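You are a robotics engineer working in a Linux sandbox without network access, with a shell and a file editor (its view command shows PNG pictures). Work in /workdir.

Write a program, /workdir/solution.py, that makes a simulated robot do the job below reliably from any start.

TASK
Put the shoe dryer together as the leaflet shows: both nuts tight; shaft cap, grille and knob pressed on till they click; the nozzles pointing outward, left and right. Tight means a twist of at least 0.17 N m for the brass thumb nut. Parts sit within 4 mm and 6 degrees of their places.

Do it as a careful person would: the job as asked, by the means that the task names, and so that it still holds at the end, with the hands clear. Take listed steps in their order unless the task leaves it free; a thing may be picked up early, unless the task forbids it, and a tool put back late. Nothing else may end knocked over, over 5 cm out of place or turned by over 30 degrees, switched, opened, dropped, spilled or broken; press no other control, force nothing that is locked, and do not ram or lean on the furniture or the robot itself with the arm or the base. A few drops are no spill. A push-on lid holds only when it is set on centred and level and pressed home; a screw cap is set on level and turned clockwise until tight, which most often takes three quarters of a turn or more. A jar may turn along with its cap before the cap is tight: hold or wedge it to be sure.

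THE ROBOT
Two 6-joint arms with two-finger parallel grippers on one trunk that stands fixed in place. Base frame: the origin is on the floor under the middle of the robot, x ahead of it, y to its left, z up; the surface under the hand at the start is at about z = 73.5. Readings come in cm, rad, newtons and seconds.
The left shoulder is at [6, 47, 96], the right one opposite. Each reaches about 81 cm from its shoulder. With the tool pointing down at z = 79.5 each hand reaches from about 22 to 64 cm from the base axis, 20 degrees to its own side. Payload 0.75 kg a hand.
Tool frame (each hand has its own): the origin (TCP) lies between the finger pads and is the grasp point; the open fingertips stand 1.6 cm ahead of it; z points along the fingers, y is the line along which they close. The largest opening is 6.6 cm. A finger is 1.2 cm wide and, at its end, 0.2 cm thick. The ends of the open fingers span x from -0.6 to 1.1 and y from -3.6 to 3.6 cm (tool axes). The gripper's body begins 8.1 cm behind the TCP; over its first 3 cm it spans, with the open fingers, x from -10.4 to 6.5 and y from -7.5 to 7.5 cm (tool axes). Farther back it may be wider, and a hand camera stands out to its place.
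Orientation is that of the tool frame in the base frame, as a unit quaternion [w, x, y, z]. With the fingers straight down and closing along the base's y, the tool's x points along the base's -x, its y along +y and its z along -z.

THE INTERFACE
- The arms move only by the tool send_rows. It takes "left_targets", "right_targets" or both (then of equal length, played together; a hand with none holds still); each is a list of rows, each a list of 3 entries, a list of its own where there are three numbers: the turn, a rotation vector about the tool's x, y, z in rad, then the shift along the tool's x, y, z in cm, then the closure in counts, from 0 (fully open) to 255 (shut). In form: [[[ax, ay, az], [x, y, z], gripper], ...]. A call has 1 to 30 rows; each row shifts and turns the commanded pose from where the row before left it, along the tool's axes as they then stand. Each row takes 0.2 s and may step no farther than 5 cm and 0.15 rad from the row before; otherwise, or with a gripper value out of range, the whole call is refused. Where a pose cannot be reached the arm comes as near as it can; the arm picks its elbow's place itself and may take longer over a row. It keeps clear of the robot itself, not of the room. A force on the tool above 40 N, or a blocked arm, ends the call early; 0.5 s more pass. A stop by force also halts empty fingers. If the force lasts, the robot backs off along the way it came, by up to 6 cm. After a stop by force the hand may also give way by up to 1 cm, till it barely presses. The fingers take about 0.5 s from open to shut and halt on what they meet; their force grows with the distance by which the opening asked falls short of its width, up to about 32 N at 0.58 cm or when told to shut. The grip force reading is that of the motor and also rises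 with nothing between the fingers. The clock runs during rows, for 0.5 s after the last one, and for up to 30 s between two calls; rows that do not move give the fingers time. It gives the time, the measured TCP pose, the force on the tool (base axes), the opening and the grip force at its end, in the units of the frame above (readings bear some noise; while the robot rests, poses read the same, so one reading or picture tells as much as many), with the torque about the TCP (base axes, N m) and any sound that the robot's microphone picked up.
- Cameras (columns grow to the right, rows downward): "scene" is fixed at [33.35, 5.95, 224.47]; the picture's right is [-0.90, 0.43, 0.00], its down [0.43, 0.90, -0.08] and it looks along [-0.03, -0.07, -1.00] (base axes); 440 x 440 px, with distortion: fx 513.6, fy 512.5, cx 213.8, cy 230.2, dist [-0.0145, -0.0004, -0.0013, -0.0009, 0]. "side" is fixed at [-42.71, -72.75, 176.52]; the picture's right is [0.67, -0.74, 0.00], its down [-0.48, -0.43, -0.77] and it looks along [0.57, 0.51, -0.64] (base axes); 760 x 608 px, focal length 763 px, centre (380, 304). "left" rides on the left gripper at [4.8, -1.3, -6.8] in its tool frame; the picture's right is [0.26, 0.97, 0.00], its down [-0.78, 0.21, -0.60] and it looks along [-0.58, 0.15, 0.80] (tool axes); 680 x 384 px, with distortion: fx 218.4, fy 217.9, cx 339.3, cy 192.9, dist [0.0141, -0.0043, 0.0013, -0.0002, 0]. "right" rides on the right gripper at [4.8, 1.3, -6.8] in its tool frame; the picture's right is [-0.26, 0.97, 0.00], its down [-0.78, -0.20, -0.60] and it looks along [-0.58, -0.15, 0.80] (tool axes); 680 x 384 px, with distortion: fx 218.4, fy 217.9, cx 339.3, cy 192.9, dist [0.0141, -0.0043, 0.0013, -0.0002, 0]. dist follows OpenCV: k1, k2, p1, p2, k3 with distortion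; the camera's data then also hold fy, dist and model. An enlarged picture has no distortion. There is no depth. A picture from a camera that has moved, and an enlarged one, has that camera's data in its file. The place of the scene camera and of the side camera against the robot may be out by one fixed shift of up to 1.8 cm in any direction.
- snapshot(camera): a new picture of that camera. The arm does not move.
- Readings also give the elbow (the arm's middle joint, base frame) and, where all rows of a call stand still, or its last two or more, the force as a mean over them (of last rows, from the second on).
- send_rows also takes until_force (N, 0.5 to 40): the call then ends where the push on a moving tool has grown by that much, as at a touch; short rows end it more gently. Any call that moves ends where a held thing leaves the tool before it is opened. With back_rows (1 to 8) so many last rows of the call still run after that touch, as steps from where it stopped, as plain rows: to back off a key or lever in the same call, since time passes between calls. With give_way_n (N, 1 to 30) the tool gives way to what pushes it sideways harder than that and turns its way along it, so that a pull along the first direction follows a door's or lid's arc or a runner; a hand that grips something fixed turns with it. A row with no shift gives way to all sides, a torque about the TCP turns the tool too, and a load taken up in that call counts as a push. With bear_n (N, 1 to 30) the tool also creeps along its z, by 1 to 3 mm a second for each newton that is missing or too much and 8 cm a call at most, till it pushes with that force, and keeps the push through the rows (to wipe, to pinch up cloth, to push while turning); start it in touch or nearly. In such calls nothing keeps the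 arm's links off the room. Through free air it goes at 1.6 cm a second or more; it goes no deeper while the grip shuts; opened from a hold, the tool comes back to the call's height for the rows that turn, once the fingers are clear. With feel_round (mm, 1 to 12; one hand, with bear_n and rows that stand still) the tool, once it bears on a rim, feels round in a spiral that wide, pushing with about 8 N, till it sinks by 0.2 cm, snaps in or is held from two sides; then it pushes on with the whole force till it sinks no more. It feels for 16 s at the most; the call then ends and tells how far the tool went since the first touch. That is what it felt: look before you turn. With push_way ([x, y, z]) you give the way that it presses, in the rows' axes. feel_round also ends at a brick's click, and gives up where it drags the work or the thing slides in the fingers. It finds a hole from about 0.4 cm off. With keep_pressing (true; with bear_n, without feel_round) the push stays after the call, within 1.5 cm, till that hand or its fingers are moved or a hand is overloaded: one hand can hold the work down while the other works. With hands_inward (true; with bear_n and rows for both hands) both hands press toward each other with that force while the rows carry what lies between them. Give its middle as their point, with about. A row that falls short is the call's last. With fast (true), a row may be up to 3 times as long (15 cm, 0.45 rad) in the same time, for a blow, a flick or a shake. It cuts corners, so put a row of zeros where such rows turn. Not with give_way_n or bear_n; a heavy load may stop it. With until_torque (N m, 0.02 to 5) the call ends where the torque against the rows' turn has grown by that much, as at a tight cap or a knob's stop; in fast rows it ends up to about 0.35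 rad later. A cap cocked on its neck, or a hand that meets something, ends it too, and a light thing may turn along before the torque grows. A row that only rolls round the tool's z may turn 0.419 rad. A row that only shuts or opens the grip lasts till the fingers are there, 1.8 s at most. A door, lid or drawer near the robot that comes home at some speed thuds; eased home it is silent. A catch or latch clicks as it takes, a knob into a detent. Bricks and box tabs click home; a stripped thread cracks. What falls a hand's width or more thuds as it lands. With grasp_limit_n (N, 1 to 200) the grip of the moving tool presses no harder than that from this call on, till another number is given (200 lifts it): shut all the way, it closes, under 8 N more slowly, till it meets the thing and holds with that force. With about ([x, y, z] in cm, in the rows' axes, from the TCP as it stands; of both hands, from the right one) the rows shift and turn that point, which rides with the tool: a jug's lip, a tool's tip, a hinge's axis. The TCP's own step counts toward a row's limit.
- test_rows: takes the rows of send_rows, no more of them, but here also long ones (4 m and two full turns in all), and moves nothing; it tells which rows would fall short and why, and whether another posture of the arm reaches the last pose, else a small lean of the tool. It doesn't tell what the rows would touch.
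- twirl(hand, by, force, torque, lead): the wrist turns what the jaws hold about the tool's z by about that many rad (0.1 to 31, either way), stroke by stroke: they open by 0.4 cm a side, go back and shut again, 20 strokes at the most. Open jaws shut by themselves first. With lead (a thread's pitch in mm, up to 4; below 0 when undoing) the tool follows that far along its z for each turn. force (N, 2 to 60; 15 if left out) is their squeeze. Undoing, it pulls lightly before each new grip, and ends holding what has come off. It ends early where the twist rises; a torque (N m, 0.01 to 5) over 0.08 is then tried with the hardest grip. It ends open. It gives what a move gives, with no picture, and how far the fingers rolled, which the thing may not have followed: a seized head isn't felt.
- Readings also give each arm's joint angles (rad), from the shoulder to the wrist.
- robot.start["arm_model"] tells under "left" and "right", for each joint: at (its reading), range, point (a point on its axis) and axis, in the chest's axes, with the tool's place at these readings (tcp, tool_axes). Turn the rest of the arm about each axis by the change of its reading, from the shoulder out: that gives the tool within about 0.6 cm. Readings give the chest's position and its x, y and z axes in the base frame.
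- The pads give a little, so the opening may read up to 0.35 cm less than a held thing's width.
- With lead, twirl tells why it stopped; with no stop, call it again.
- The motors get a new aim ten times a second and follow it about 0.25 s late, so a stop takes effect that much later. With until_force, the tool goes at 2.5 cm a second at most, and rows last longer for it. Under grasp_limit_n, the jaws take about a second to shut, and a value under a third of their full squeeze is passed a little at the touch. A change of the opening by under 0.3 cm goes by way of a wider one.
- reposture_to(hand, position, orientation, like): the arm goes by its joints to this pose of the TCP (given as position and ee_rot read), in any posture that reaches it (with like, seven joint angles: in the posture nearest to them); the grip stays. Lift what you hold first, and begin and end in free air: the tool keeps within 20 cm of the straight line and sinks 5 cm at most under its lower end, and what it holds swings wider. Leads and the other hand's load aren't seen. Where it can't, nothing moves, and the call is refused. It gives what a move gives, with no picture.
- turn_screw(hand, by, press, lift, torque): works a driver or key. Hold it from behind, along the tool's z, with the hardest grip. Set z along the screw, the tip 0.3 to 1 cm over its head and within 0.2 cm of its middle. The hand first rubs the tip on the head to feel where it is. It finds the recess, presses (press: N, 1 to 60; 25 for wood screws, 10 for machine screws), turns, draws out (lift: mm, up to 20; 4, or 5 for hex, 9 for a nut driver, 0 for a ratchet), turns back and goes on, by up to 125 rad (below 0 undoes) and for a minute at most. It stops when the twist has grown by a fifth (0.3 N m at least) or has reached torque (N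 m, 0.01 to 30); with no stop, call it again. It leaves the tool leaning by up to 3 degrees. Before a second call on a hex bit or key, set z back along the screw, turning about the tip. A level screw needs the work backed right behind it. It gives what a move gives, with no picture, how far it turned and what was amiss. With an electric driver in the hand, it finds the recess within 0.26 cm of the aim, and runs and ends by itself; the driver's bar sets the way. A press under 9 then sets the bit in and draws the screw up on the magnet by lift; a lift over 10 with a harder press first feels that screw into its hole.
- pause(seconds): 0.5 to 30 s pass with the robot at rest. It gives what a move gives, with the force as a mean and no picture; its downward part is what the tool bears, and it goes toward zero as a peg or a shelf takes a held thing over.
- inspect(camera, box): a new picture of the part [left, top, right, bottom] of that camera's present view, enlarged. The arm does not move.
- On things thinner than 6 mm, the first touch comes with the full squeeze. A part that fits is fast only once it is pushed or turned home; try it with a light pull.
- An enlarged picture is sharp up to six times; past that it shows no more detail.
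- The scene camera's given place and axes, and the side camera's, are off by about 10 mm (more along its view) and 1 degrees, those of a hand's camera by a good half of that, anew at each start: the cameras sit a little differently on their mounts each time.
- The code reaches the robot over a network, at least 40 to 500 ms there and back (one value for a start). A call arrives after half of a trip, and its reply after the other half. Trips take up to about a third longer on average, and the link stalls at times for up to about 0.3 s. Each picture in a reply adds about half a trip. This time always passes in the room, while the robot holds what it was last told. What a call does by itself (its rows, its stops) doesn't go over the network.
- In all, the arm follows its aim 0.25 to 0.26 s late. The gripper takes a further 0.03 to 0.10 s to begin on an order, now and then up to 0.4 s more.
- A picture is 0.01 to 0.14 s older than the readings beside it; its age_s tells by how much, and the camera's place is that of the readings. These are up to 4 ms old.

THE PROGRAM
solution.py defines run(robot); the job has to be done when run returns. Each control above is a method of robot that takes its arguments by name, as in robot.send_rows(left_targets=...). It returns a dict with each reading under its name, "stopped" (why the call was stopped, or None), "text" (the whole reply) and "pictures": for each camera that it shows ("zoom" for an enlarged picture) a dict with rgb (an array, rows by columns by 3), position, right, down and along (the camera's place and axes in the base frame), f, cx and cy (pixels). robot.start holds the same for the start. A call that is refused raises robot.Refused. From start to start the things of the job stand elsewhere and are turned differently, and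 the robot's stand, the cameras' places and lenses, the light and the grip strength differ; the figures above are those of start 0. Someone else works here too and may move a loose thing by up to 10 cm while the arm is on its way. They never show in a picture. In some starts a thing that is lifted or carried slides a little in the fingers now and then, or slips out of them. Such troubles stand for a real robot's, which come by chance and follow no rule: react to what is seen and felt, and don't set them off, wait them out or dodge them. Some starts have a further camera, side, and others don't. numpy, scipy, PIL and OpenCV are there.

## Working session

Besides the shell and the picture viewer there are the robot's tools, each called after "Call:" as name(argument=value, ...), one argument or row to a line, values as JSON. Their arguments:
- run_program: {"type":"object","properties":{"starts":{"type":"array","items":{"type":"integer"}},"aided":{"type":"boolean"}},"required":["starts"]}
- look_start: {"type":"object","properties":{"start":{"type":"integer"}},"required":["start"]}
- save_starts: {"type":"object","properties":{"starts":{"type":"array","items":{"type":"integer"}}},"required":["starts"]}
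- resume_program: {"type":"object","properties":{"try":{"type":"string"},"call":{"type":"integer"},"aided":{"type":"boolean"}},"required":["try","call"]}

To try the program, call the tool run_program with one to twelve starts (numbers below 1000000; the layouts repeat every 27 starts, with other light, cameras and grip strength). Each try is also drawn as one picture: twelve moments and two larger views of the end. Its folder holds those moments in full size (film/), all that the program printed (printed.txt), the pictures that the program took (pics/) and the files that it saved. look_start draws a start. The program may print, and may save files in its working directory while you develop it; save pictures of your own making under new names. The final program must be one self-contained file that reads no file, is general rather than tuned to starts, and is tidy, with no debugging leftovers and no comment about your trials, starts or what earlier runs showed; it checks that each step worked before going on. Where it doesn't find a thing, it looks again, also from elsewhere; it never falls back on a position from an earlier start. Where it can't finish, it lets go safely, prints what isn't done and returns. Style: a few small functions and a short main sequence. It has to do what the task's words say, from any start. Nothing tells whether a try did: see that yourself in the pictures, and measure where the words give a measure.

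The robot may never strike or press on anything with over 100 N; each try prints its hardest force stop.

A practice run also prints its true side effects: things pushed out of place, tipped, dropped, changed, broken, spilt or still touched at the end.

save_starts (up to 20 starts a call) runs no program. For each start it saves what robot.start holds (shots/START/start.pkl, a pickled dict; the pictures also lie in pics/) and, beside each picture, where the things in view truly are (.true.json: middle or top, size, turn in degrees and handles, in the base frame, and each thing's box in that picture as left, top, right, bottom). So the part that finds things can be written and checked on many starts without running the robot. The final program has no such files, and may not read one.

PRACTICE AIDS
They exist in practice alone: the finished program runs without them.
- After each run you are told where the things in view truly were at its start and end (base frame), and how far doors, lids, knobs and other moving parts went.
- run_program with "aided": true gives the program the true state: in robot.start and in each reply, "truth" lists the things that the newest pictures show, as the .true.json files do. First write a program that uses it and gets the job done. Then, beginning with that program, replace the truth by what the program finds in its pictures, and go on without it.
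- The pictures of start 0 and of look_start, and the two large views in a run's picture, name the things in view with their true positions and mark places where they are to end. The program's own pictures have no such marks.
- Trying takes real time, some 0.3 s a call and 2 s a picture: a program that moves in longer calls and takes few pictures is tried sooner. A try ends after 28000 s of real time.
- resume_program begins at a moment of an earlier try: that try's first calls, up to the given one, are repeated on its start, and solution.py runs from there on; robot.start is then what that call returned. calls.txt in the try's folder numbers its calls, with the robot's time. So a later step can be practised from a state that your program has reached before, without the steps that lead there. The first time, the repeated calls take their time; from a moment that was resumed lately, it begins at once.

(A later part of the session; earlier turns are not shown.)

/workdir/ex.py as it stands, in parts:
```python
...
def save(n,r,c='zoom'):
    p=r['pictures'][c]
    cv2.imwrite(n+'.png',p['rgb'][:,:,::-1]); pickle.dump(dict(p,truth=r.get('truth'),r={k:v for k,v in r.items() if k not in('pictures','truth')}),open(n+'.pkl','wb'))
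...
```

```bash
cd /workdir && cat src/f_find.py && cat src/b_models.py
```

```text
# ---------------------------------------------------------------- finding things

TINTS = {  # hue, saturation and brightness, measured against the table's wood
    "orange": ((-74, -48), (0.65, 9), (-9, 9)),
    "yellow": ((-100, -73), (0.52, 9), (-9, 9)),
    "red": ((-46, -15), (0.42, 9), (-9, 9)),
    "green": ((-195, -150), (0.1, 9), (-9, 9)),
    "blue": ((-250, -210), (0.15, 9), (-9, 9)),
    "white": ((-270, 90), (0, 0.24), (0.15, 9)),
    "glare": ((-270, 90), (0, 0.6), (0.45, 9)),
    "grey": ((-270, 90), (0, 0.2), (-9, 0.2)),
    "black": ((-270, 90), (0, 0.45), (-9, -0.75)),
    "beech": ((-75, -50), (0.375, 0.62), (-0.15, 9)),
}

Kind = collections.namedtuple("Kind", "count tints yaws foot least")
KINDS = {
    "housing": Kind(1, "grey black", range(0, 180, 6), FEET, 0.22),
    "lid": Kind(1, "white", range(0, 180, 6), 0, 0.17),
    "long tube": Kind(2, "grey black", [0], 0, 0.33),
    "nozzle": Kind(4, "orange", range(0, 360, 24), 0, 0.2),
    "short tube": Kind(2, "grey black", [0], 0, 0.38),
    "filter": Kind(2, "blue white", range(0, 180, 15), 0.6, 0.4),
    "pot": Kind(2, "green white", [0], 0, 0.27),
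    "fan": Kind(1, "yellow", [0], 0, 0.35),
    "grille": Kind(1, "grey black", [0], 0, 0.38),
    "nut": Kind(2, "yellow white glare", [0], 0, 0.4),
    "knob": Kind(1, "white", [0], 0, 0.3),
    "cap": Kind(1, "red", [0], 0, 0.42),
    "rack": Kind(1, "beech", range(0, 180, 6), 0, 0.17),
}
FALLEN = {  # which of its own directions points down when a thing does not stand
    "nozzle": [(0.05, 0.977, 0.207), (0.05, -0.977, 0.207), (-0.4, 0, 0.92)],
    "long tube": [(1, 0, 0)], "short tube": [(1, 0, 0)], "pot": [(1, 0, 0)], "cap": [(1, 0, 0)], "knob": [(1, 0, 0)],
    "nut": [(0.72, 0, -0.695), (1, 0, 0), (0.001, 0, 1)],
    "lid": [(0, 0.42, -0.91), (0, -0.42, -0.91), (0.28, 0, -0.96), (-0.28, 0, -0.96)],
}
ANY_WAY = [(math.sin(a) * math.cos(b), math.sin(a) * math.sin(b), -math.cos(a))
           for a, count in ((0.3, 6), (1.2, 10), (1.65, 12), (2.1, 10), (2.6, 6)) for b in np.arange(count) * 2 * math.pi / count]
BENCH = (17.5, 81), (-72, 66)


def table_grid(spacing, x=BENCH[0], y=BENCH[1], z=TABLE):
    return np.stack(np.meshgrid(np.arange(*x, spacing), np.arange(*y, spacing), [z], indexing="ij"), -1)[:, :, 0]


class Survey(View):
    """A wide view that is searched by colour and shape."""

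    def __init__(self, picture, camera, blockers=()):
        super().__init__(picture, camera, blockers)
        self.open = np.ones(self.rgb.shape[:2], np.uint8)
        self.backdrop = np.zeros(self.open.shape, bool)
        self.claim(self.blockers)
        light = np.log(cv2.GaussianBlur(self.rgb.astype(np.float32), (0, 0), 0.8) + 8)
        grid = table_grid(1.5, (26, 66)).reshape(-1, 3)
        seen = self.sample(light, self.pixels(grid[self.free(grid)])[None])[0]
        warmth = seen[:, 0] - seen[:, 2]
        red, green, blue = cv2.split(light - np.median(seen[warmth >= np.quantile(warmth, 0.35)], 0).astype(np.float32))
        a, b = red - green + 0.17, blue - (red + green) / 2 - 0.3
        self.strange = np.hypot(a - 0.17, b + 0.3)
        colour = cv2.merge([(np.degrees(np.arctan2(b, a)) + 270) % 360 - 270, np.hypot(a, b), (red + green + blue) / 3])
        self.masks = {name: cv2.inRange(colour, *zip(*ranges)) // 255 for name, ranges in TINTS.items()}
        self.edge, self.level, self.ghosts = BENCH[0][0], 0.0, []

    def claim(self, hulls):
        """Keep later searches off these solids."""
        for hull in hulls:
            if self.local(hull.corners)[:, 2].min() > 0.5:
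                cv2.fillConvexPoly(self.open, cv2.convexHull(self.pixels(hull.corners).round().astype(np.int32)), 0)

    def paint(self, tints):
        mask = functools.reduce(cv2.max, [self.masks[name] for name in tints.split()])
        return (mask * self.open * ~self.backdrop).astype(np.float32)

    def belies(self, thing):
        """Whether much of a thing's place is in sight and has another colour."""
        other = self.open - self.paint(KINDS[thing.kind].tints)
        return self.sample(other, self.pixels(carry(thing.T, thing.shape.body))[None]).mean() > 0.3

    def from_above(self, image, grid):
        return self.sample(image, self.pixels(grid)) * self.inside(grid)

    def table_edge(self):
        """How near to the robot the table's wood comes."""
        grid = table_grid(0.5, (15, 40), (-50, 50))
        strange = np.quantile(self.sample(self.strange, self.pixels(grid)), 0.3, axis=1)
        return grid[np.argmax(strange < 0.06), 0, 0]

    def claim_backdrop(self):
        """Keep later searches off the wall, the leaflet and other broad things."""
        scale = self.f / (self.eye[2] - TABLE)
        other = cv2.morphologyEx((self.strange > 0.15).astype(np.uint8), cv2.MORPH_OPEN, np.ones((3, 3)))
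        other = cv2.morphologyEx(other, cv2.MORPH_CLOSE, np.ones((round(scale),) * 2)) * self.open
        core = cv2.distanceTransform(other, cv2.DIST_L2, 3) > 4.5 * scale
        self.backdrop = (cv2.distanceTransform((~core).astype(np.uint8), cv2.DIST_L2, 3) < 7 * scale) & (other > 0)

    def blobs(self, paint, radius, z, near, count):
        """Places at the height z where patches of paint of about this radius lie."""
        grid = table_grid(0.4, z=z)
        top = self.from_above(paint, grid) * (grid[..., 0] > self.edge - 1)
        size = radius / 0.4
        blob = cv2.GaussianBlur(top, (0, 0), 0.45 * size) - 0.9 * cv2.GaussianBlur(top, (0, 0), 1.1 * size)
        blob *= np.interp(abs(grid[..., 1]), (46, 54), (1, 0.6 if radius < 1.3 else 0.9))
        if near is not None:
            blob *= norm(grid[..., :2] - near[0][:2], axis=2) < near[1]
        least = max(0.03, 0.2 * blob.max())
        while count and blob.max() > least:
            row, column = np.unravel_index(blob.argmax(), blob.shape)
            cv2.circle(blob, (int(column), int(row)), int(5 + 0.6 * size), 0, -1)
            count -= 1
            yield grid[row, column]

    def search(self, kind, downs, near):
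        """Likely fits of this kind of thing, resting in these ways; near is a place and a distance."""
        shape, paint, guesses = SHAPES[kind], self.paint(KINDS[kind].tints), []
        girth = np.ptp(shape.corners, axis=0).prod() ** (1 / 3) / 2 * (1.5 if shape.radius > 10 else 1)
        spare = 2 if shape.radius > 10 else 7 if kind in ("nozzle", "filter") else 18
        reach, propped = 1.5 + (0.8 if "tube" in kind else 0.45) * shape.radius, downs is ANY_WAY
        for down in downs:
            rest = resting(kind, tipped(down), self.level or None)
            middle = carry(rest, shape.middle)
            for place in self.blobs(paint, girth, middle[2], near, 4 if propped else 3 * KINDS[kind].count + spare):
                found = []
                for yaw in KINDS[kind].yaws if down[2] == -1 or kind == "lid" else range(0, 360, 24):
                    T = flat(*place, yaw * DEG) @ pose(-middle) @ rest
                    found += [(score, self.grounded(kind, S, T)) for score, S
                              in self.best_shifts(shape, T, reach, 2, paint)]
                guesses += distinct(found, 3)
        guesses = distinct(guesses, 60 if propped else 5 * KINDS[kind].count + spare - 2)
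        slips = (0, -7.1, 7.1) if kind == "rack" else [0]
        fits = [refine(shape, [self], T, T, self.unsure(kind, T)) for _, S in guesses for x in slips for T in [S @ flat(x, 0, 0)]]
        for fit in fits:
            fit.score *= 0.8 if propped else 1
        return [self.facing(kind, fit) for fit in fits] if kind in ("housing", "lid") else fits

    def unsure(self, kind, T):
        if self.level:
            return doubt((3, 3, 1), (10, 10, 30))
        if kind == "nozzle":
            return doubt((3, 3, 0.3), (3, 3, 30) if T[2, 2] > 0.99 else (8, 8, 30))
        return doubt((3, 3, 0.02), (0.05, 0.05, 10))

    def facing(self, kind, fit):
        """Of a fit and its half turn, the one on which the timer's side is right."""
        ways = [fit.T, fit.T @ flat(0, 0, 0, math.pi)]
        T = max(ways, key=lambda T: refine(MARKS[kind], [self], T, T, doubt(0.05, 0.1), (3, 2)).score)
        return refine(SHAPES[kind], [self], T, T, self.unsure(kind, T), (3, 2))

    def grounded(self, kind, seen, rest):
        """The attitude rest, moved level to where the pose seen lies in the picture."""
        middle = carry(rest, SHAPES[kind].middle)
        return shifted(rest, self.on_level(self.pixels(carry(seen, SHAPES[kind].middle)), middle[2]) - middle)

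    def merit(self, kind, fit, paint):
        share = self.sample(paint, self.pixels(carry(fit.T, SHAPES[kind].body))[None]).mean()
        if kind == "rack":
            share = 0.5 + 0.2 * share
        elif kind in ("nut", "knob") and fit.T[2, 2] > 0.9:
            hole = refine(MARKS["nut"], [self], fit.T, fit.T, doubt(0.08, 0.1), (3, 2)).score
            share = min(share, 0.35 + 0.6 * (hole if kind == "nut" else 1 - hole))
        elif kind == "long tube":
            short = locate(SHAPES["short tube"], [self], fit.T, self.unsure(kind, fit.T), 1.5, 1).score
            end_on = np.interp(angle_between(self.eye - fit.T[:3, 3], fit.T[:3, 2]), (0.04, 0.14), (0.47, 1))
            share *= min(end_on, np.interp(short - fit.score, (0.04, 0.12), (1, 0.5)))
        belied = sum(ghost.kind == kind and norm(ghost.T[:3, 3] - fit.T[:3, 3]) < 1.5 for ghost in self.ghosts)
        return fit.score * min(1, share / 0.7) * min(1, fit.count / 45) * 0.75 ** belied

    def take(self, kind, count, near=None):
        """Up to count poses of this kind of thing, standing or else fallen; they are claimed."""
        fits = self.search(kind, [-UP] + FALLEN["nozzle"] * (kind == "nozzle"), near)
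        found = self.choose(kind, count, fits, 0.47 if kind == "nozzle" else KINDS[kind].least)
        if len(found) < count and kind in FALLEN:
            fits += self.search(kind, ANY_WAY if kind == "nozzle" else FALLEN[kind], near)
            wary = 0.05 * min(3, sum(ghost.kind == kind for ghost in self.ghosts))
            found += self.choose(kind, count - len(found), fits, KINDS[kind].least + wary)
        return found

    def choose(self, kind, count, fits, least):
        found = []
        while fits and len(found) < count:
            paint = self.paint(KINDS[kind].tints)
            merits = [self.merit(kind, fit, paint) * (1 - 0.002 * abs(fit.T[1, 3])) for fit in fits]
            if max(merits) < least:
                break
            found.append(fits[np.argmax(merits)].T)
            print("  found", kind, round(max(merits), 2), found[-1][:3, 3], round(found[-1][2, 2], 2))  #dbg
            hulls = [hull.moved(found[-1]) for hull in SHAPES[kind].hulls]
            self.claim(hulls)
            self.blockers += hulls
        return found

    def clutter(self, grid):
        """Over a grid on the table: guessed heights of what is not known, and where the wood is bare."""
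        cell = grid[1, 0, 0] - grid[0, 0, 0]
        seen = cv2.erode(self.from_above(self.open, grid), np.ones((round(1.4 / cell),) * 2))
        seen &= grid[..., 0] > self.edge + 1
        other = (self.from_above(self.strange, grid) > 0.13) * seen
        other = cv2.morphologyEx(other, cv2.MORPH_OPEN, np.ones((round(0.8 / cell),) * 2))
        depth = cell * cv2.distanceTransform(cv2.morphologyEx(other, cv2.MORPH_CLOSE, np.ones((7, 7))), cv2.DIST_L2, 3)
        broad = self.from_above(self.backdrop.astype(np.uint8), grid) * seen
        heights = np.where(broad, 4 * cv2.dilate(depth, np.ones((round(4 / cell),) * 2)), 4 * depth).clip(0, 32)
        return (TABLE - 0.1 + heights).astype(np.float32), self.inside(grid) & (grid[..., 0] > self.edge + 1)


def tipped(down):
    """The attitude in which this direction of a thing points down."""
    return pose(axes=between(np.array(down), -UP))


def resting(kind, T, foot=None):
    """T, raised or lowered till the thing stands on the table."""
    foot = -0.2 if kind == "nozzle" and T[2, 2] < 0.5 else KINDS[kind].foot if foot is None else foot
    return shifted(T, UP * (TABLE + foot - carry(T, SHAPES[kind].corners)[:, 2].min()))


# ---------------------------------------------------------------- the parts (cm, origin under the middle)

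FEET, RIM, DECK, SPIGOT = 0.2, 6.0, 6.4, 2.2
RINGS = [(9.2, 0), (-9.2, 0)]
GUIDES = [(4.2, 0), (-4.2, 0)]
STUDS = [(0, 5.6), (0, -5.6)]
TIMER = (5.2, -5.2)
SPIGOTS = [(10.2, 4.0), (-10.2, 4.0), (10.2, -4.0), (-10.2, -4.0)]
PEGS = [(x, 0) for x in (-10.65, -3.55, 3.55, 10.65)]
MARKS = {"housing": block(1.49, 1.28, 0.4, 5.12, 1, 0.3).at((5.22, -5.3, 0)),
         "lid": circle(0.435, 0.4, -1).at((*TIMER, 0)), "nut": circle(0.32, 1.56, -1, 30)}
PLATFORM = solid((-20, 17.5), (-61, 61), (76.8, 84.2)) + rod(9, 84.2, 100).at((6, 47, 0), (6, -47, 0))


def at_height(spots, z):
    return [(x, y, z) for x, y in spots]


def pin(radius, low, high, face, shade):
    return rod(radius, low, high - 0.2, shade) + circle(face, high, 1)


def box_shape():
    """The outside of the housing."""
    shape = rectangle(13.35, 7.45, 0.1, -1, 0.9, 0.5) + solid((-13.2, 13.2), (-7.2, 7.2), (0, 0.4))
    for k in (-1, 1):
        shape += solid((-13.0, 13.0), (k * 7.1, k * 7.5), (0.2, 5.85))
        shape += solid((k * 13.1, k * 13.5), (-7.0, 7.0), (0.2, 5.85))
    return shape


def pins_shape():
    """The studs and the timer's shaft."""
    return (pin(0.24, RIM, 7.85, 0.21, 0).at(*at_height(STUDS, 0))
            + pin(0.295, 5.2, 7.3, 0.21, -1).at((*TIMER, 0)))


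def inside_shape():
    """What the open housing shows."""
    corners = [(0.79, 2.72), (0.79, 3.59), (-0.79, 3.59), (-0.79, 2.72), (-0.49, 2.72), (-0.49, 3.31),
               (0.49, 3.31), (0.49, 2.72), (0.79, 2.72)]
    guide = path(at_height(corners, 3.4), 1) + solid((-0.75, 0.75), (2.75, 3.55), (0.4, 3.3))
    return (bead(rectangle(13.3, 7.28, 5.8, 0, 0.65, 0.4), 0.16)
            + ring(2.09, 2.41, 1.5).at(*at_height(RINGS, 0))
            + guide.at(*[(x, y, 0, a) for x, y in GUIDES for a in (0, math.pi)])
            + circle(2.04, 1.53, 1) + pin(0.29, 1.7, 4.75, 0.19, -1)
            + (rod(0.79, 0.4, RIM, -1, 0.4) + circle(0.79, RIM)).at(*at_height(STUDS, 0))
            + MARKS["housing"])


def lid_shape():
    spigot = (rod(1.3, 0.4, 2.15) + cone(1.3, 2.15, 1.19, 2.6) + ring(0.98, 1.19, 2.6) + circle(1.3, 0.4, -1))
    return (solid((-13.5, 13.5), (-7.5, 7.5), (0, 0.4)) + rectangle(13.5, 7.5, 0.4, 1, 0, 0.4)
            + circle(2.37, 0.4, -1) + circle(0.36, 0.4, -1).at(*at_height(STUDS, 0))
            + MARKS["lid"] + spigot.at(*at_height(SPIGOTS, 0)))


def filter_shape():
    window = (path([(2.8, -0.38, 0.4), (2.8, -0.38, 4.38)], -1) + path([(0.2, -0.38, 4.38), (0.2, -0.38, 0.4)], -1)
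              + path([(2.8, -0.38, 4.38), (0.2, -0.38, 4.38)], -1, 0.45) + path([(0.2, -0.27, 0.4), (2.8, -0.27, 0.4)], -1, 0.45))
    face = path([(-3.17, -0.38, 4.77), (3.17, -0.38, 4.77)], 1, 0.2) + path([(3.18, -0.38, 0.02), (-3.18, -0.38, 0.02)], 0, 0.45)
    end = (path([(3.18, -0.3, 4.78), (3.18, 0.3, 4.78)], 0, 0.04) + path([(3.18, -0.3, 0.02), (3.18, 0.3, 0.02)], 1, 0.03)
           + path([(3.18, -0.38, 4.7), (3.18, -0.38, 0.02)], 0, 0.16) + path([(3.18, 0.38, 0.02), (3.18, 0.38, 4.7)], 0, 0.16))
    half = window.at((0, 0, 0), (-3, 0, 0)) + face + end + solid((2.8, 3.2), (-0.4, 0.4), (0, 4.8))
    return (half.at((0, 0, 0, 0), (0, 0, 0, math.pi)) + solid((-3.2, 3.2), (-0.28, 0.28), (0, 4.8))
            + solid((-3.2, 3.2), (-0.4, 0.4), (4.38, 4.8)))


def grille_shape():
    rings = sum((circle(r, 1.17) for r in (2.19, 1.8, 1.59, 1.2, 0.99, 0.6)), Shape())
    return rod(2.8, 0.28, 1.17) + circle(2.8, 0.28) + circle(2.8, 1.17) + rod(2.3, 0, 0.28) + rings


def tube_shape(height):
    shoulder = height - SPIGOT
    return (rod(1.7, 0, shoulder - 0.04, -1) + circle(1.71, 0, -1) + circle(1.68, shoulder - 0.04)
            + rod(1.3, shoulder, height - 0.3) + cone(1.3, height - 0.3, 1.15, height)
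            + circle(1.15, height) + circle(1.0, height, -1))


def nozzle_shape():
    pipe, mouth = horn([(0.03, 2.4, 1.76), (0.215, 4.1, 1.56), (1.12, 5.165, 1.484),
                        (2.67, 5.93, 1.287), (4.22, 6.47, 1.05)])
    opening = circle(0.845, 0.03, -1, 44) + circle(0.97, 0.03, 0, 24)
    return pipe + opening.moved(mouth) + rod(1.7, 0, 2.4) + circle(1.7, 0) + circle(1.4, 0)


SHAPES = {
    "housing": box_shape() + pins_shape() + inside_shape(),
    "closed housing": box_shape() + pins_shape() + lid_shape().at((0, 0, RIM)),
    "lid": lid_shape(),
    "fan": (Shape(hulls=rod(2.7, 0, 2.2).hulls) + ring(2.09, 2.7, 2.2) + ring(0.35, 0.7, 2.2)
            + circle(2.68, 0) + circle(2.7, 2.0, 1)),
    "cap": (rod(0.7, 0, 1.2, 0, 0.1) + circle(0.7, 0, 0, 40) + circle(0.7, 1.2, 0, 40)
            + cone(0.7, 1.2, 0.37, 1.5) + circle(0.37, 1.5, 1, 30)),
    "filter": filter_shape(),
    "pot": rod(2.0, 0, 4.0) + circle(1.99, 0.05) + bead(circle(1.8, 3.97), 0.2) + Shape(hulls=rod(1.85, 4, 4.2).hulls),
    "nut": (rod(1.19, 0.66, 1.56, 0, 0.1) + circle(1.19, 0.66, 0, 50) + circle(1.17, 1.56, 0, 70) + MARKS["nut"]
            + rod(0.55, 0, 0.66) + circle(0.55, 0, 0, 30) + circle(0.32, 0, -1, 30)),
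    "grille": grille_shape(),
    "knob": rod(1.2, 0, 1.35, 0, 0.1) + circle(1.19, 0, 0, 50) + circle(1.14, 1.46, 1, 70),
    "long tube": tube_shape(14.2),
    "short tube": tube_shape(8.2),
    "nozzle": nozzle_shape(),
    "rack": block(12.6, 2.4, 0, 0.8, 1, 0.4) + (rod(1.1, 0.8, 2.0) + circle(1.1, 2.0)).at(*at_height(PEGS, 0)),
    "stand": block(2.7, 3.8, 0, 2.4),
}


def finger_edges(width):
    """The fingers' outline as the hand camera sees it, in the tool frame."""
    shape = Shape()
    for k in (-1, 1):
        corners = [(1.49, 1.58, -1.5), (0.89, 0.15, 1.6), (0.89, 0, 1.6), (-0.12, 0, 1.6), (-2.09, 0.56, -4)]
        shape += path([(x, k * (width / 2 + y), z) for x, y, z in corners], -k, 0.12)
    return shape


FINGER = np.array([(1.6, -0.15, 0.9, 0, 0.2), (-1.5, -1.25, 1.5, 0.3, 1.6),
                   (-5.5, -2.9, 3.1, 0.7, 3.1), (-8.1, -3, 3, 0.9, 3.1)])
PALM = [((-3, 3), (-8.2, 8.2), (-11, -8)), ((-11, -3), (-2.9, 2.9), (-14.5, -9.6)),
        ((3, 6.7), (-2.7, 2.7), (-11, -6.5)), ((-3.8, 3.8), (-3.8, 3.8), (-24, -11))]
PALM_HULLS = [solid(*spans).hulls[0] for spans in PALM]


def finger_hulls(width, margin=0.0):
    return [Hull(np.array([(x, k * (width / 2 + y), z + margin) for z, x0, x1, y0, y1 in FINGER
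                           for x in (x0 - margin, x1 + margin) for y in (y0 - margin, y1 + margin)])) for k in (-1, 1)]


@functools.cache
def hand_points(width):
    """Points on the skin of the hand, in the tool frame; the fingers come first."""
    points = []
    for z in (1.6, 1.1, 0.5, -0.2, -1, -2, -3.2, -4.5, -6):
        x0, x1, y0, y1 = (np.interp(-z, -FINGER[:, 0], column) for column in FINGER.T[1:])
        points += [(x, k * (width / 2 + y), z) for x in np.linspace(x0, x1, 3) for y in (y0, y1) for k in (-1, 1)]
    for spans in PALM:
        grid = itertools.product(*[np.linspace(a, b, 2 + int((b - a) / 2.8)) for a, b in spans])
        points += [p for p in grid if any(v in span for v, span in zip(p, spans))]
    return np.array(points)
```

```bash
cd /workdir && rm -f v/a.png && python - <<'E'
import pickle, numpy as np, cv2, json
from PIL import Image
import glob
d='runs/035_start194'
im=Image.open(d+'/o/005.jpg'); print(im.size)
im.thumbnail((1600,1600)); im.save('v/a.png')
E
ls runs/035_start194/film
```

```text
(1320, 1320)
00_0s.png
01_82s.png
02_195s.png
03_298s.png
04_455s.png
05_696s.png
06_1059s.png
07_1302s.png
08_1601s.png
09_1970s.png
10_2685s.png
11_2981s.png
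```

View /workdir/v/a.png

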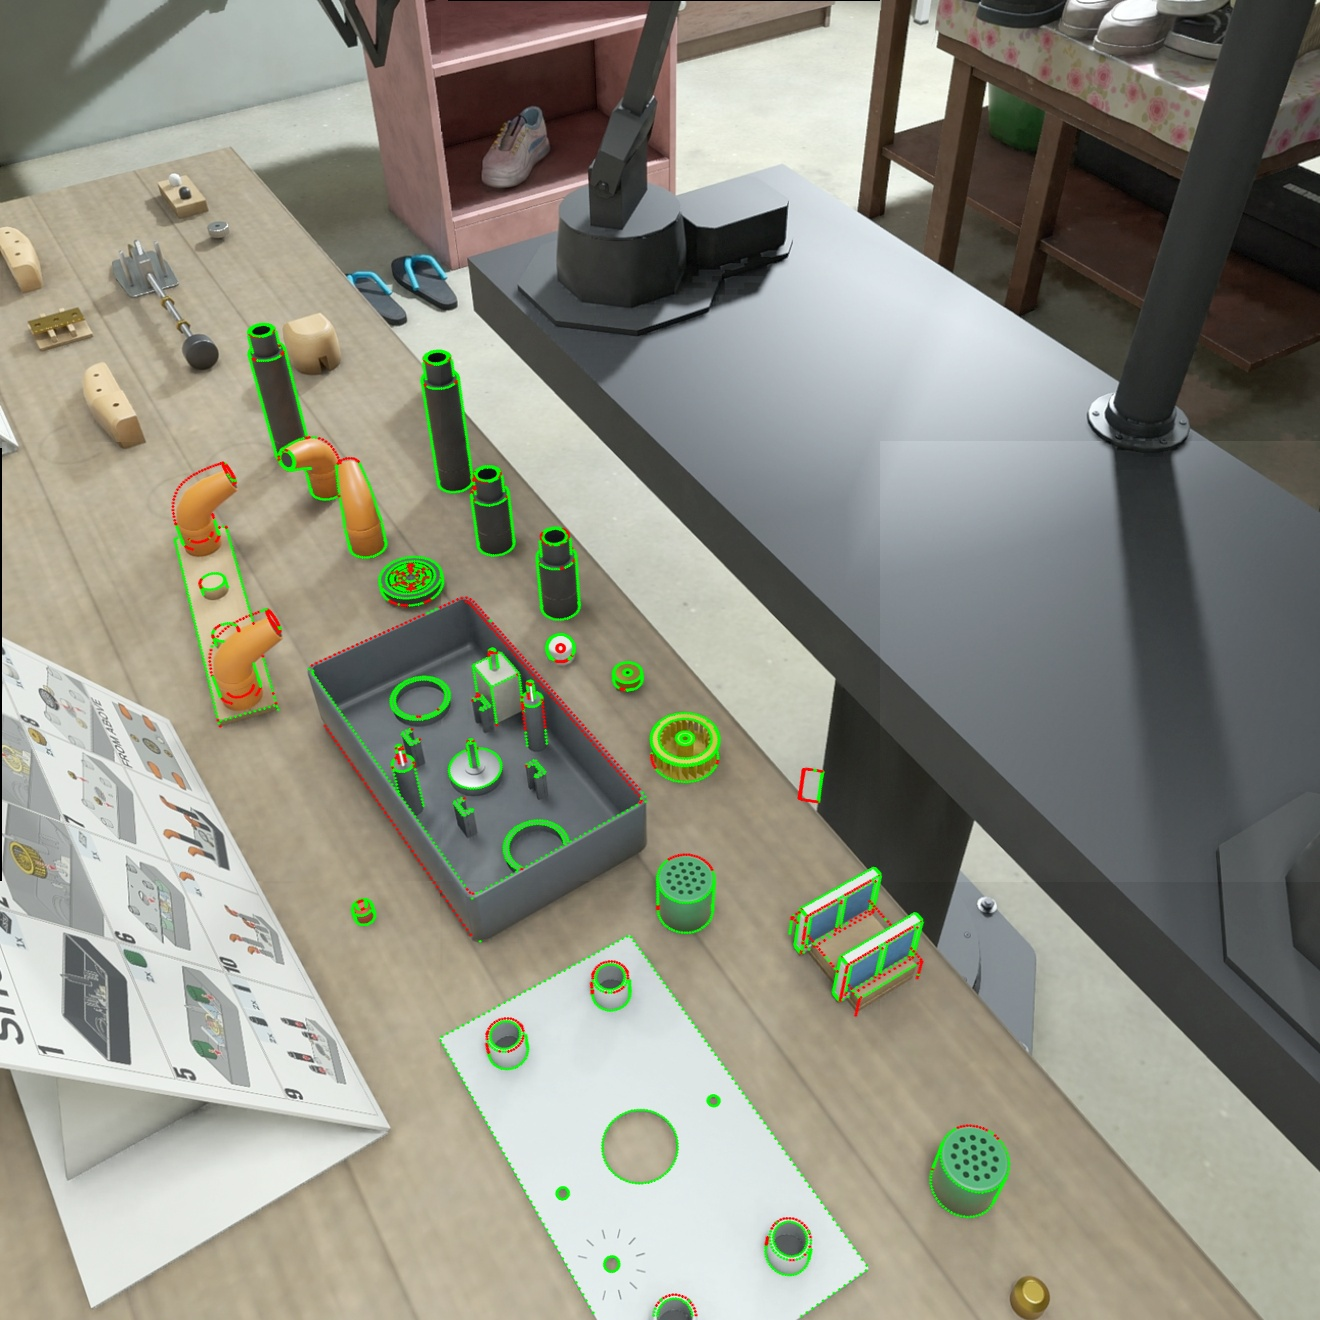

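```bash
cd /workdir && cat src/i_cell.py
```

```text
# ---------------------------------------------------------------- looking round and getting about

ON_TABLE = doubt((3, 3, 0.05), (0.1, 0.1, 6))


def mosaic(robot, name):
    """A fixed camera's view at three times its size, put together from enlarged parts."""
    height, width = robot.start["pictures"][name]["rgb"].shape[:2]
    w, h = width // 3 + 2, height // 3 + 2
    tiles = [robot.inspect(camera=name, box=[u, v, u + w, v + h])["pictures"]["zoom"]
             for u in (0, (width - w) // 2, width - w) for v in (0, (height - h) // 2, height - h)]
    whole = dict(tiles[0], rgb=np.zeros((3 * height, 3 * width, 3), np.uint8), f=3 * robot.start["pictures"][name]["f"])
    whole["cx"], whole["cy"] = (tiles[0][c] * whole["f"] / tiles[0]["f"] for c in ("cx", "cy"))
    for tile in tiles:
        k = whole["f"] / tile["f"]
        place = np.array([[k, 0, whole["cx"] - k * tile["cx"]], [0, k, whole["cy"] - k * tile["cy"]]])
        cv2.warpAffine(tile["rgb"], place, (3 * width, 3 * height), whole["rgb"], cv2.INTER_LINEAR, cv2.BORDER_TRANSPARENT)
    return whole


def gazes(target, distances):
    """Tool poses that point at a place from above."""
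    return np.array([pose(target, about_z(way * DEG) @ about_y(lean * DEG) @ about_z(spin * DEG) @ DOWNWARD) @ pose((0, 0, -far))
                     for far in distances for lean in (0, 15, 30, 45) for way in range(0, 360 if lean else 1, 30)
                     for spin in range(0, 360, 30)])


class Cell:
    """The robot at its bench."""

    def __init__(self, robot):
        self.robot, self.calibration = robot, Calibration(robot.start)
        self.bench, self.busy, self.edge = Bench(self.calibration.chains), None, None
        self.arms = {side: Arm(robot, side, self.calibration, self.bench) for side in SIDES}

    def rest_pose(self, arm):
        """A pose aside, or farther back where the arm would hide much of the table from the scene camera."""
        eye, table = self.calibration.mounts["scene"][:3, 3], table_grid(3, (20, 70), (-51, 52)).reshape(-1, 3)
        near, far = (pose((x, math.copysign(y, arm.chain.shoulder[1]), 106), DOWNWARD) for x, y in ((24, 66), (2, 80)))
        hidden = [np.any([hull.hides(table, eye) for hull in arm.hulls(arm.chain.joints(T))], 0).mean() for T in (near, far)]
        return far if hidden[0] > hidden[1] + 0.015 else near

    def use(self, side):
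        """Hand out one arm, with the other out of its way; with no side, both are."""
        if self.busy not in (None, side):
            self.travel(self.arms[self.busy], self.rest_pose(self.arms[self.busy]))
        self.busy = side
        return self.arms.get(side)

    def rising(self, arm, T, height):
        """Joint angles from T upward, drawn in where the arm's reach ends."""
        path = []
        for rise in np.arange(2, height + 1, 2):
            P = raised(T, rise)
            wrist = arm.chain.wrist(P)
            if wrist[2] > 48:
                break
            most = math.sqrt(max(58.5, norm(arm.chain.wrist(T))) ** 2 - wrist[2] ** 2)
            path.append(arm.joints_for(shifted(P, np.r_[wrist[:2] * min(0, most / norm(wrist[:2]) - 1), 0])))
        return path

    def travel(self, arm, T):
        """Go to T up, across and down, by the roomiest way."""
        terrain = self.bench.terrain(arm.load)
        points = hand_points(round(arm.width, 1))
        if arm.load:
            points = np.r_[points, carry(arm.held, np.r_[arm.load.shape.corners, arm.load.shape.edges[::6, :3]])]

        def risk(path, spare):
            if not path:
                return 0
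            tools = np.array([arm.tool(q) for q in path])
            room = terrain.clearance(carry_all(tools, points) - spare * UP)
            room[terrain.clearance(arm.chain.forearm(tools)) < 2.6] = -1
            return np.where(room < 0, 50, 1 / (room + 0.2) - 0.26).sum() + 0.03 * len(path)

        ups, downs = ([[q] + self.rising(arm, P, h) for h in (0, 4, 8, 12, 18, 24)]
                      for q, P in ((arm.q, arm.tool()), (arm.joints_for(T), T)))
        ups, downs = ([(risk(path[1:], 0), path) for path in paths] for paths in (ups, downs))
        ways = []
        for (up_risk, up), (down_risk, down) in itertools.product(ups, downs):
            across = steps_between(up[-1], down[-1], STRIDE)
            ways.append((up_risk + down_risk + risk(up[-1:] + across, 2.5), up[1:] + across + down[-2::-1]))
        cost, path = min(ways, key=lambda way: way[0])
        print("  travel", arm.side, T[:3, 3], "risk", round(cost, 1), len(path))  #dbg
        stopped = arm.follow(path)
        if stopped:
            raise Trouble(f"the {arm.side} arm was stopped: {stopped}")

    def screened(self, view, *without):
        """The view, knowing what else stands in it."""
        view.blockers = view.blockers + [hull for t in self.bench.things if t not in without for hull in t.hulls()]
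        return view

    def shift_housing(self, T):
        """Take T as the housing's pose; what is fitted goes with it."""
        change = T @ inv(self.bench.housing.T)
        for thing in self.bench.things:
            if thing.slot or thing.kind == "housing":
                thing.T = change @ thing.T

    def landmark(self, view):
        """The shape that the housing shows by now, and the view to see it in."""
        lid = [thing for thing in self.bench.all("lid") if thing.slot]
        return SHAPES["closed housing" if lid else "housing"], self.screened(view, self.bench.housing, *lid)

    def fit_housing(self, view, reach, unsure):
        """The housing's pose in a view: near where it was or, failing that, up to reach cm away."""
        (shape, view), T = self.landmark(view), self.bench.housing.T
        fit = locate(shape, [view], T, unsure, 1.0)
        if fit.score < 0.5 and reach:
            fits = [refine(shape, [view], S, S, unsure) for _, S in distinct(view.best_slides(shape, T, reach), 6)]
            fit = max([fit] + fits, key=lambda f: f.score * (f.count > 0.6 * fit.count) + 0.04 * (f is fit))
        print("  housing", round(fit.score, 2), fit.count, offset(fit.T, T)[:3], offset(fit.T, T)[3:] / DEG)  #dbg
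        show(view, (shape, fit.T))  #dbg
        return fit

    def sight_housing(self, arm, reach):
        """Improve the calibration and the housing's place from the hand camera's view; tell how
        far off the housing was: not at all where too little of it shows, endlessly where it is gone."""
        view, T = arm.look(), self.bench.housing.T
        fit = self.fit_housing(view, reach, doubt(0.7, 1) if self.calibration.settled else doubt(3, 5))
        if fit.count < 100 or fit.score < 0.35:
            return np.inf if fit.count > 200 else 0.0
        self.calibration.see_housing(arm.side, arm.q, view, fit)
        self.shift_housing(self.calibration.housing())
        arm.note(arm.reply)
        return norm(offset(fit.T, T) * (1, 1, 1, 10, 10, 10))

    def study_housing(self, side):
        """Look at the whole housing in postures that differ widely, till two views agree."""
        arm, offs = self.use(side), []
        for _ in range(6):
            tools = gazes(carry(self.bench.housing.T, (0, 0, 4)), (20, 25))
            spins = arm.chain.joints(tools)[:, 5]
            cost = efforts(arm.chain, raised(tools, -6), self.bench.terrain(arm.load), OPEN)
            cost += arm.chain.strain(tools) + 0.5 * abs(spins - arm.q[5])
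            cost += sum(3 * np.exp(-((spins - spin) / 0.9) ** 2) for spin, _ in offs)
            self.travel(arm, tools[cost.argmin()])
            offs.append((arm.q[5], self.sight_housing(arm, 12)))
            if len(offs) > 1 and 0 < offs[-1][1] < 0.8:
                return
        raise Trouble(f"the {side} hand's camera does not find the housing")

    def keep_sight(self, arm):
        """Tell whether the housing is where it was; if not, go and find it anew."""
        steady = self.sight_housing(arm, 3) < 1.2
        if not steady:
            self.study_housing(arm.side)
        return steady

    def overview(self):
        """The scene camera's view, with the arms out of it."""
        self.use(None)
        blockers = PLATFORM.hulls + [hull for arm in self.arms.values() for hull in arm.hulls(arm.q)]
        view = Survey(mosaic(self.robot, "scene"), self.calibration.camera("scene"), blockers)
        view.edge = self.edge = self.edge or view.table_edge()
        view.ghosts = self.bench.ghosts
        view.dump = dict(rgb=view.rgb, f=view.f, cx=view.centre[0], cy=view.centre[1])  #dbg
        return view

    def calibrate(self):
        """Find the housing, and tune the cameras and both arms on it."""
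        self.calibration.forget()
        self.bench.things = []
        for arm in self.arms.values():
            arm.find_fingers()
        view = self.overview()
        T = next(iter(view.take("housing", 1)), None)
        if T is None:
            T = self.search("housing").T
        self.calibration.doubt_housing(0, 0, T)
        view.blockers = []
        self.calibration.see_housing("scene", None, view, refine(SHAPES["housing"], [view], T, T, doubt(1, 1)))
        self.bench.things = [Thing("housing", T)]
        for side in reversed(SIDES):
            self.study_housing(side)
        self.calibration.settled = True

    def take_stock(self, afresh=False):
        """Find the loose things that have left their places, or all afresh; tell whether the housing is where it was."""
        bench, view = self.bench, self.overview()
        former = [thing for thing in bench.loose() if not bench.aloft(thing)]
        bench.things = [thing for thing in bench.things if thing not in former]
        fit = self.fit_housing(view, 12, ON_TABLE)
        change = offset(fit.T, bench.housing.T)
        moved = fit.score > 0.25 and (norm(change[:2]) > 0.8 or abs(change[5]) > 2 * DEG)
        if moved:
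            self.calibration.doubt_housing(1.0, 2 * DEG, fit.T)
            self.shift_housing(self.calibration.housing())
        view.claim([hull for thing in bench.things if thing.kind not in ("rack", "stand") for hull in thing.hulls()])
        stayed = [thing for thing in former if not (afresh or thing.kind == "lid" or view.belies(thing))]
        view.claim([hull for thing in stayed for hull in thing.hulls()])
        bench.things += stayed
        for kind in list(KINDS)[1:]:
            if bench.missing(kind):
                bench.things += [Thing(kind, T) for T in view.take(kind, bench.missing(kind))]
            if kind == "lid":
                view.claim_backdrop()
        for thing in sorted(former, key=lambda t: view.free(carry(t.T, t.shape.body)).mean()):
            if bench.missing(thing.kind) and all(norm(thing.middle() - t.middle()) > 2.5 for t in bench.all(thing.kind)):
                bench.things.append(thing)
        bench.furnish()
        audit(self, view)  #dbg
        view.claim([hull for thing in bench.things for hull in thing.hulls()])
        bench.ground, bench.table = view.clutter(bench.grid)
        return not moved

    def start(self):
        """Take the arms aside, calibrate on a housing that stays put meanwhile, and find the parts."""
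        for arm in self.arms.values():
            arm.swing(raised(arm.tool(), 6))
            arm.swing(self.rest_pose(arm))
        for _ in range(3):
            self.calibrate()
            if self.take_stock():
                break

    def approach(self, tools, width, *without):
        """Bring a hand, opened this wide, a little over the handiest of these poses; tell the arm and that pose."""
        terrain = self.bench.terrain(*without)
        costs = {side: efforts(arm.chain, tools, terrain, width) + arm.chain.strain(raised(tools, 3))
                 + 0.5 * (side != self.busy) for side, arm in self.arms.items()}
        side = min(costs, key=lambda side: costs[side].min())
        if costs[side].min() == np.inf:
            raise Trouble("no hand gets to the place")
        arm, tool = self.use(side), tools[costs[side].argmin()]
        arm.closure = closure_for(width)
        self.travel(arm, raised(tool, 3))
        return arm, tool

    def peer(self, place, distances):
        """Bring a hand's camera over a place; tell the arm."""
        return self.approach(gazes(place - 3 * UP, distances) @ pose((distances[0] / 5, 0, 0)), OPEN)[0]

    def scan(self, arm, kind, near, level=0.0):
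        """Look for one more thing of this kind in the hand camera's view, at a level over the table."""
        view = self.screened(arm.look(kind=Survey), *[t for t in self.bench.things if level and t.kind in ("housing", "lid")])
        view.claim(view.blockers)
        view.edge, view.level, view.ghosts = self.edge, level, self.bench.ghosts
        found = [Thing(kind, T) for T in view.take(kind, 1, near)]
        for thing in found:
            rest = resting(kind, thing.T, level or None)
            thing.T = view.grounded(kind, thing.T, rest) if rest[2, 3] > thing.T[2, 3] else thing.T
        show(view, *[(t.shape, t.T) for t in found])  #dbg
        self.bench.things += found
        self.bench.furnish()
        return found

    def find_lid(self):
        """Find a lid that may have come down on other things: roughly from above, then from close by."""
        above, shape, guesses = self.overview(), SHAPES["lid"], []
        above.level = 3
        for T in above.take("lid", 1):
            self.bench.things.append(Thing("lid", raised(T, 3)))
            view = self.peer(T[:3, 3] + 3 * UP, (20, 24, 28)).look(kind=Survey)
            lid, view.level = self.bench.things.pop(), above.level
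            for roll, pitch, foot in itertools.product(range(-30, 31, 10), range(-24, 25, 6), (0, 2, 4, 6.2, 8)):
                attitude = pose(axes=about_z(yaw_of(T)) @ turn(np.array([roll, pitch, 0]) * DEG))
                guesses += view.best_shifts(shape, above.grounded("lid", T, resting("lid", attitude, foot)), 2.0, 1)
            fits = [refine(shape, [view], S, S, doubt(2, 8)) for _, S in distinct(guesses, 40)]
            fit = view.facing("lid", max(fits, key=lambda fit: fit.score * min(1, fit.count / 300), default=Fit(T)))
            print("  LID", round(fit.score, 2), fit.count, fit.T[:3, 3], fit.T[:3, 2], yaw_of(fit.T) / DEG, "rough", T[:3, 3])  #dbg
            show(view, (shape, fit.T))  #dbg
            if fit.score > 0.35:
                lid.T = fit.T
                self.bench.things.append(lid)

    def search(self, kind):
        """Go over the whole table with the hands' cameras for a thing that the fixed one does not show."""
        for x, y in [(32, 0), (34, 24), (34, 46), (56, 36), (56, 10), (56, -16), (56, -42), (34, -50), (34, -26)]:
            place = np.array([x, y, TABLE])
            for thing in self.scan(self.peer(place, (18, 24, 30)), kind, (place, 24)):
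                return thing
        raise Trouble(f"no {kind} is to be seen")
```

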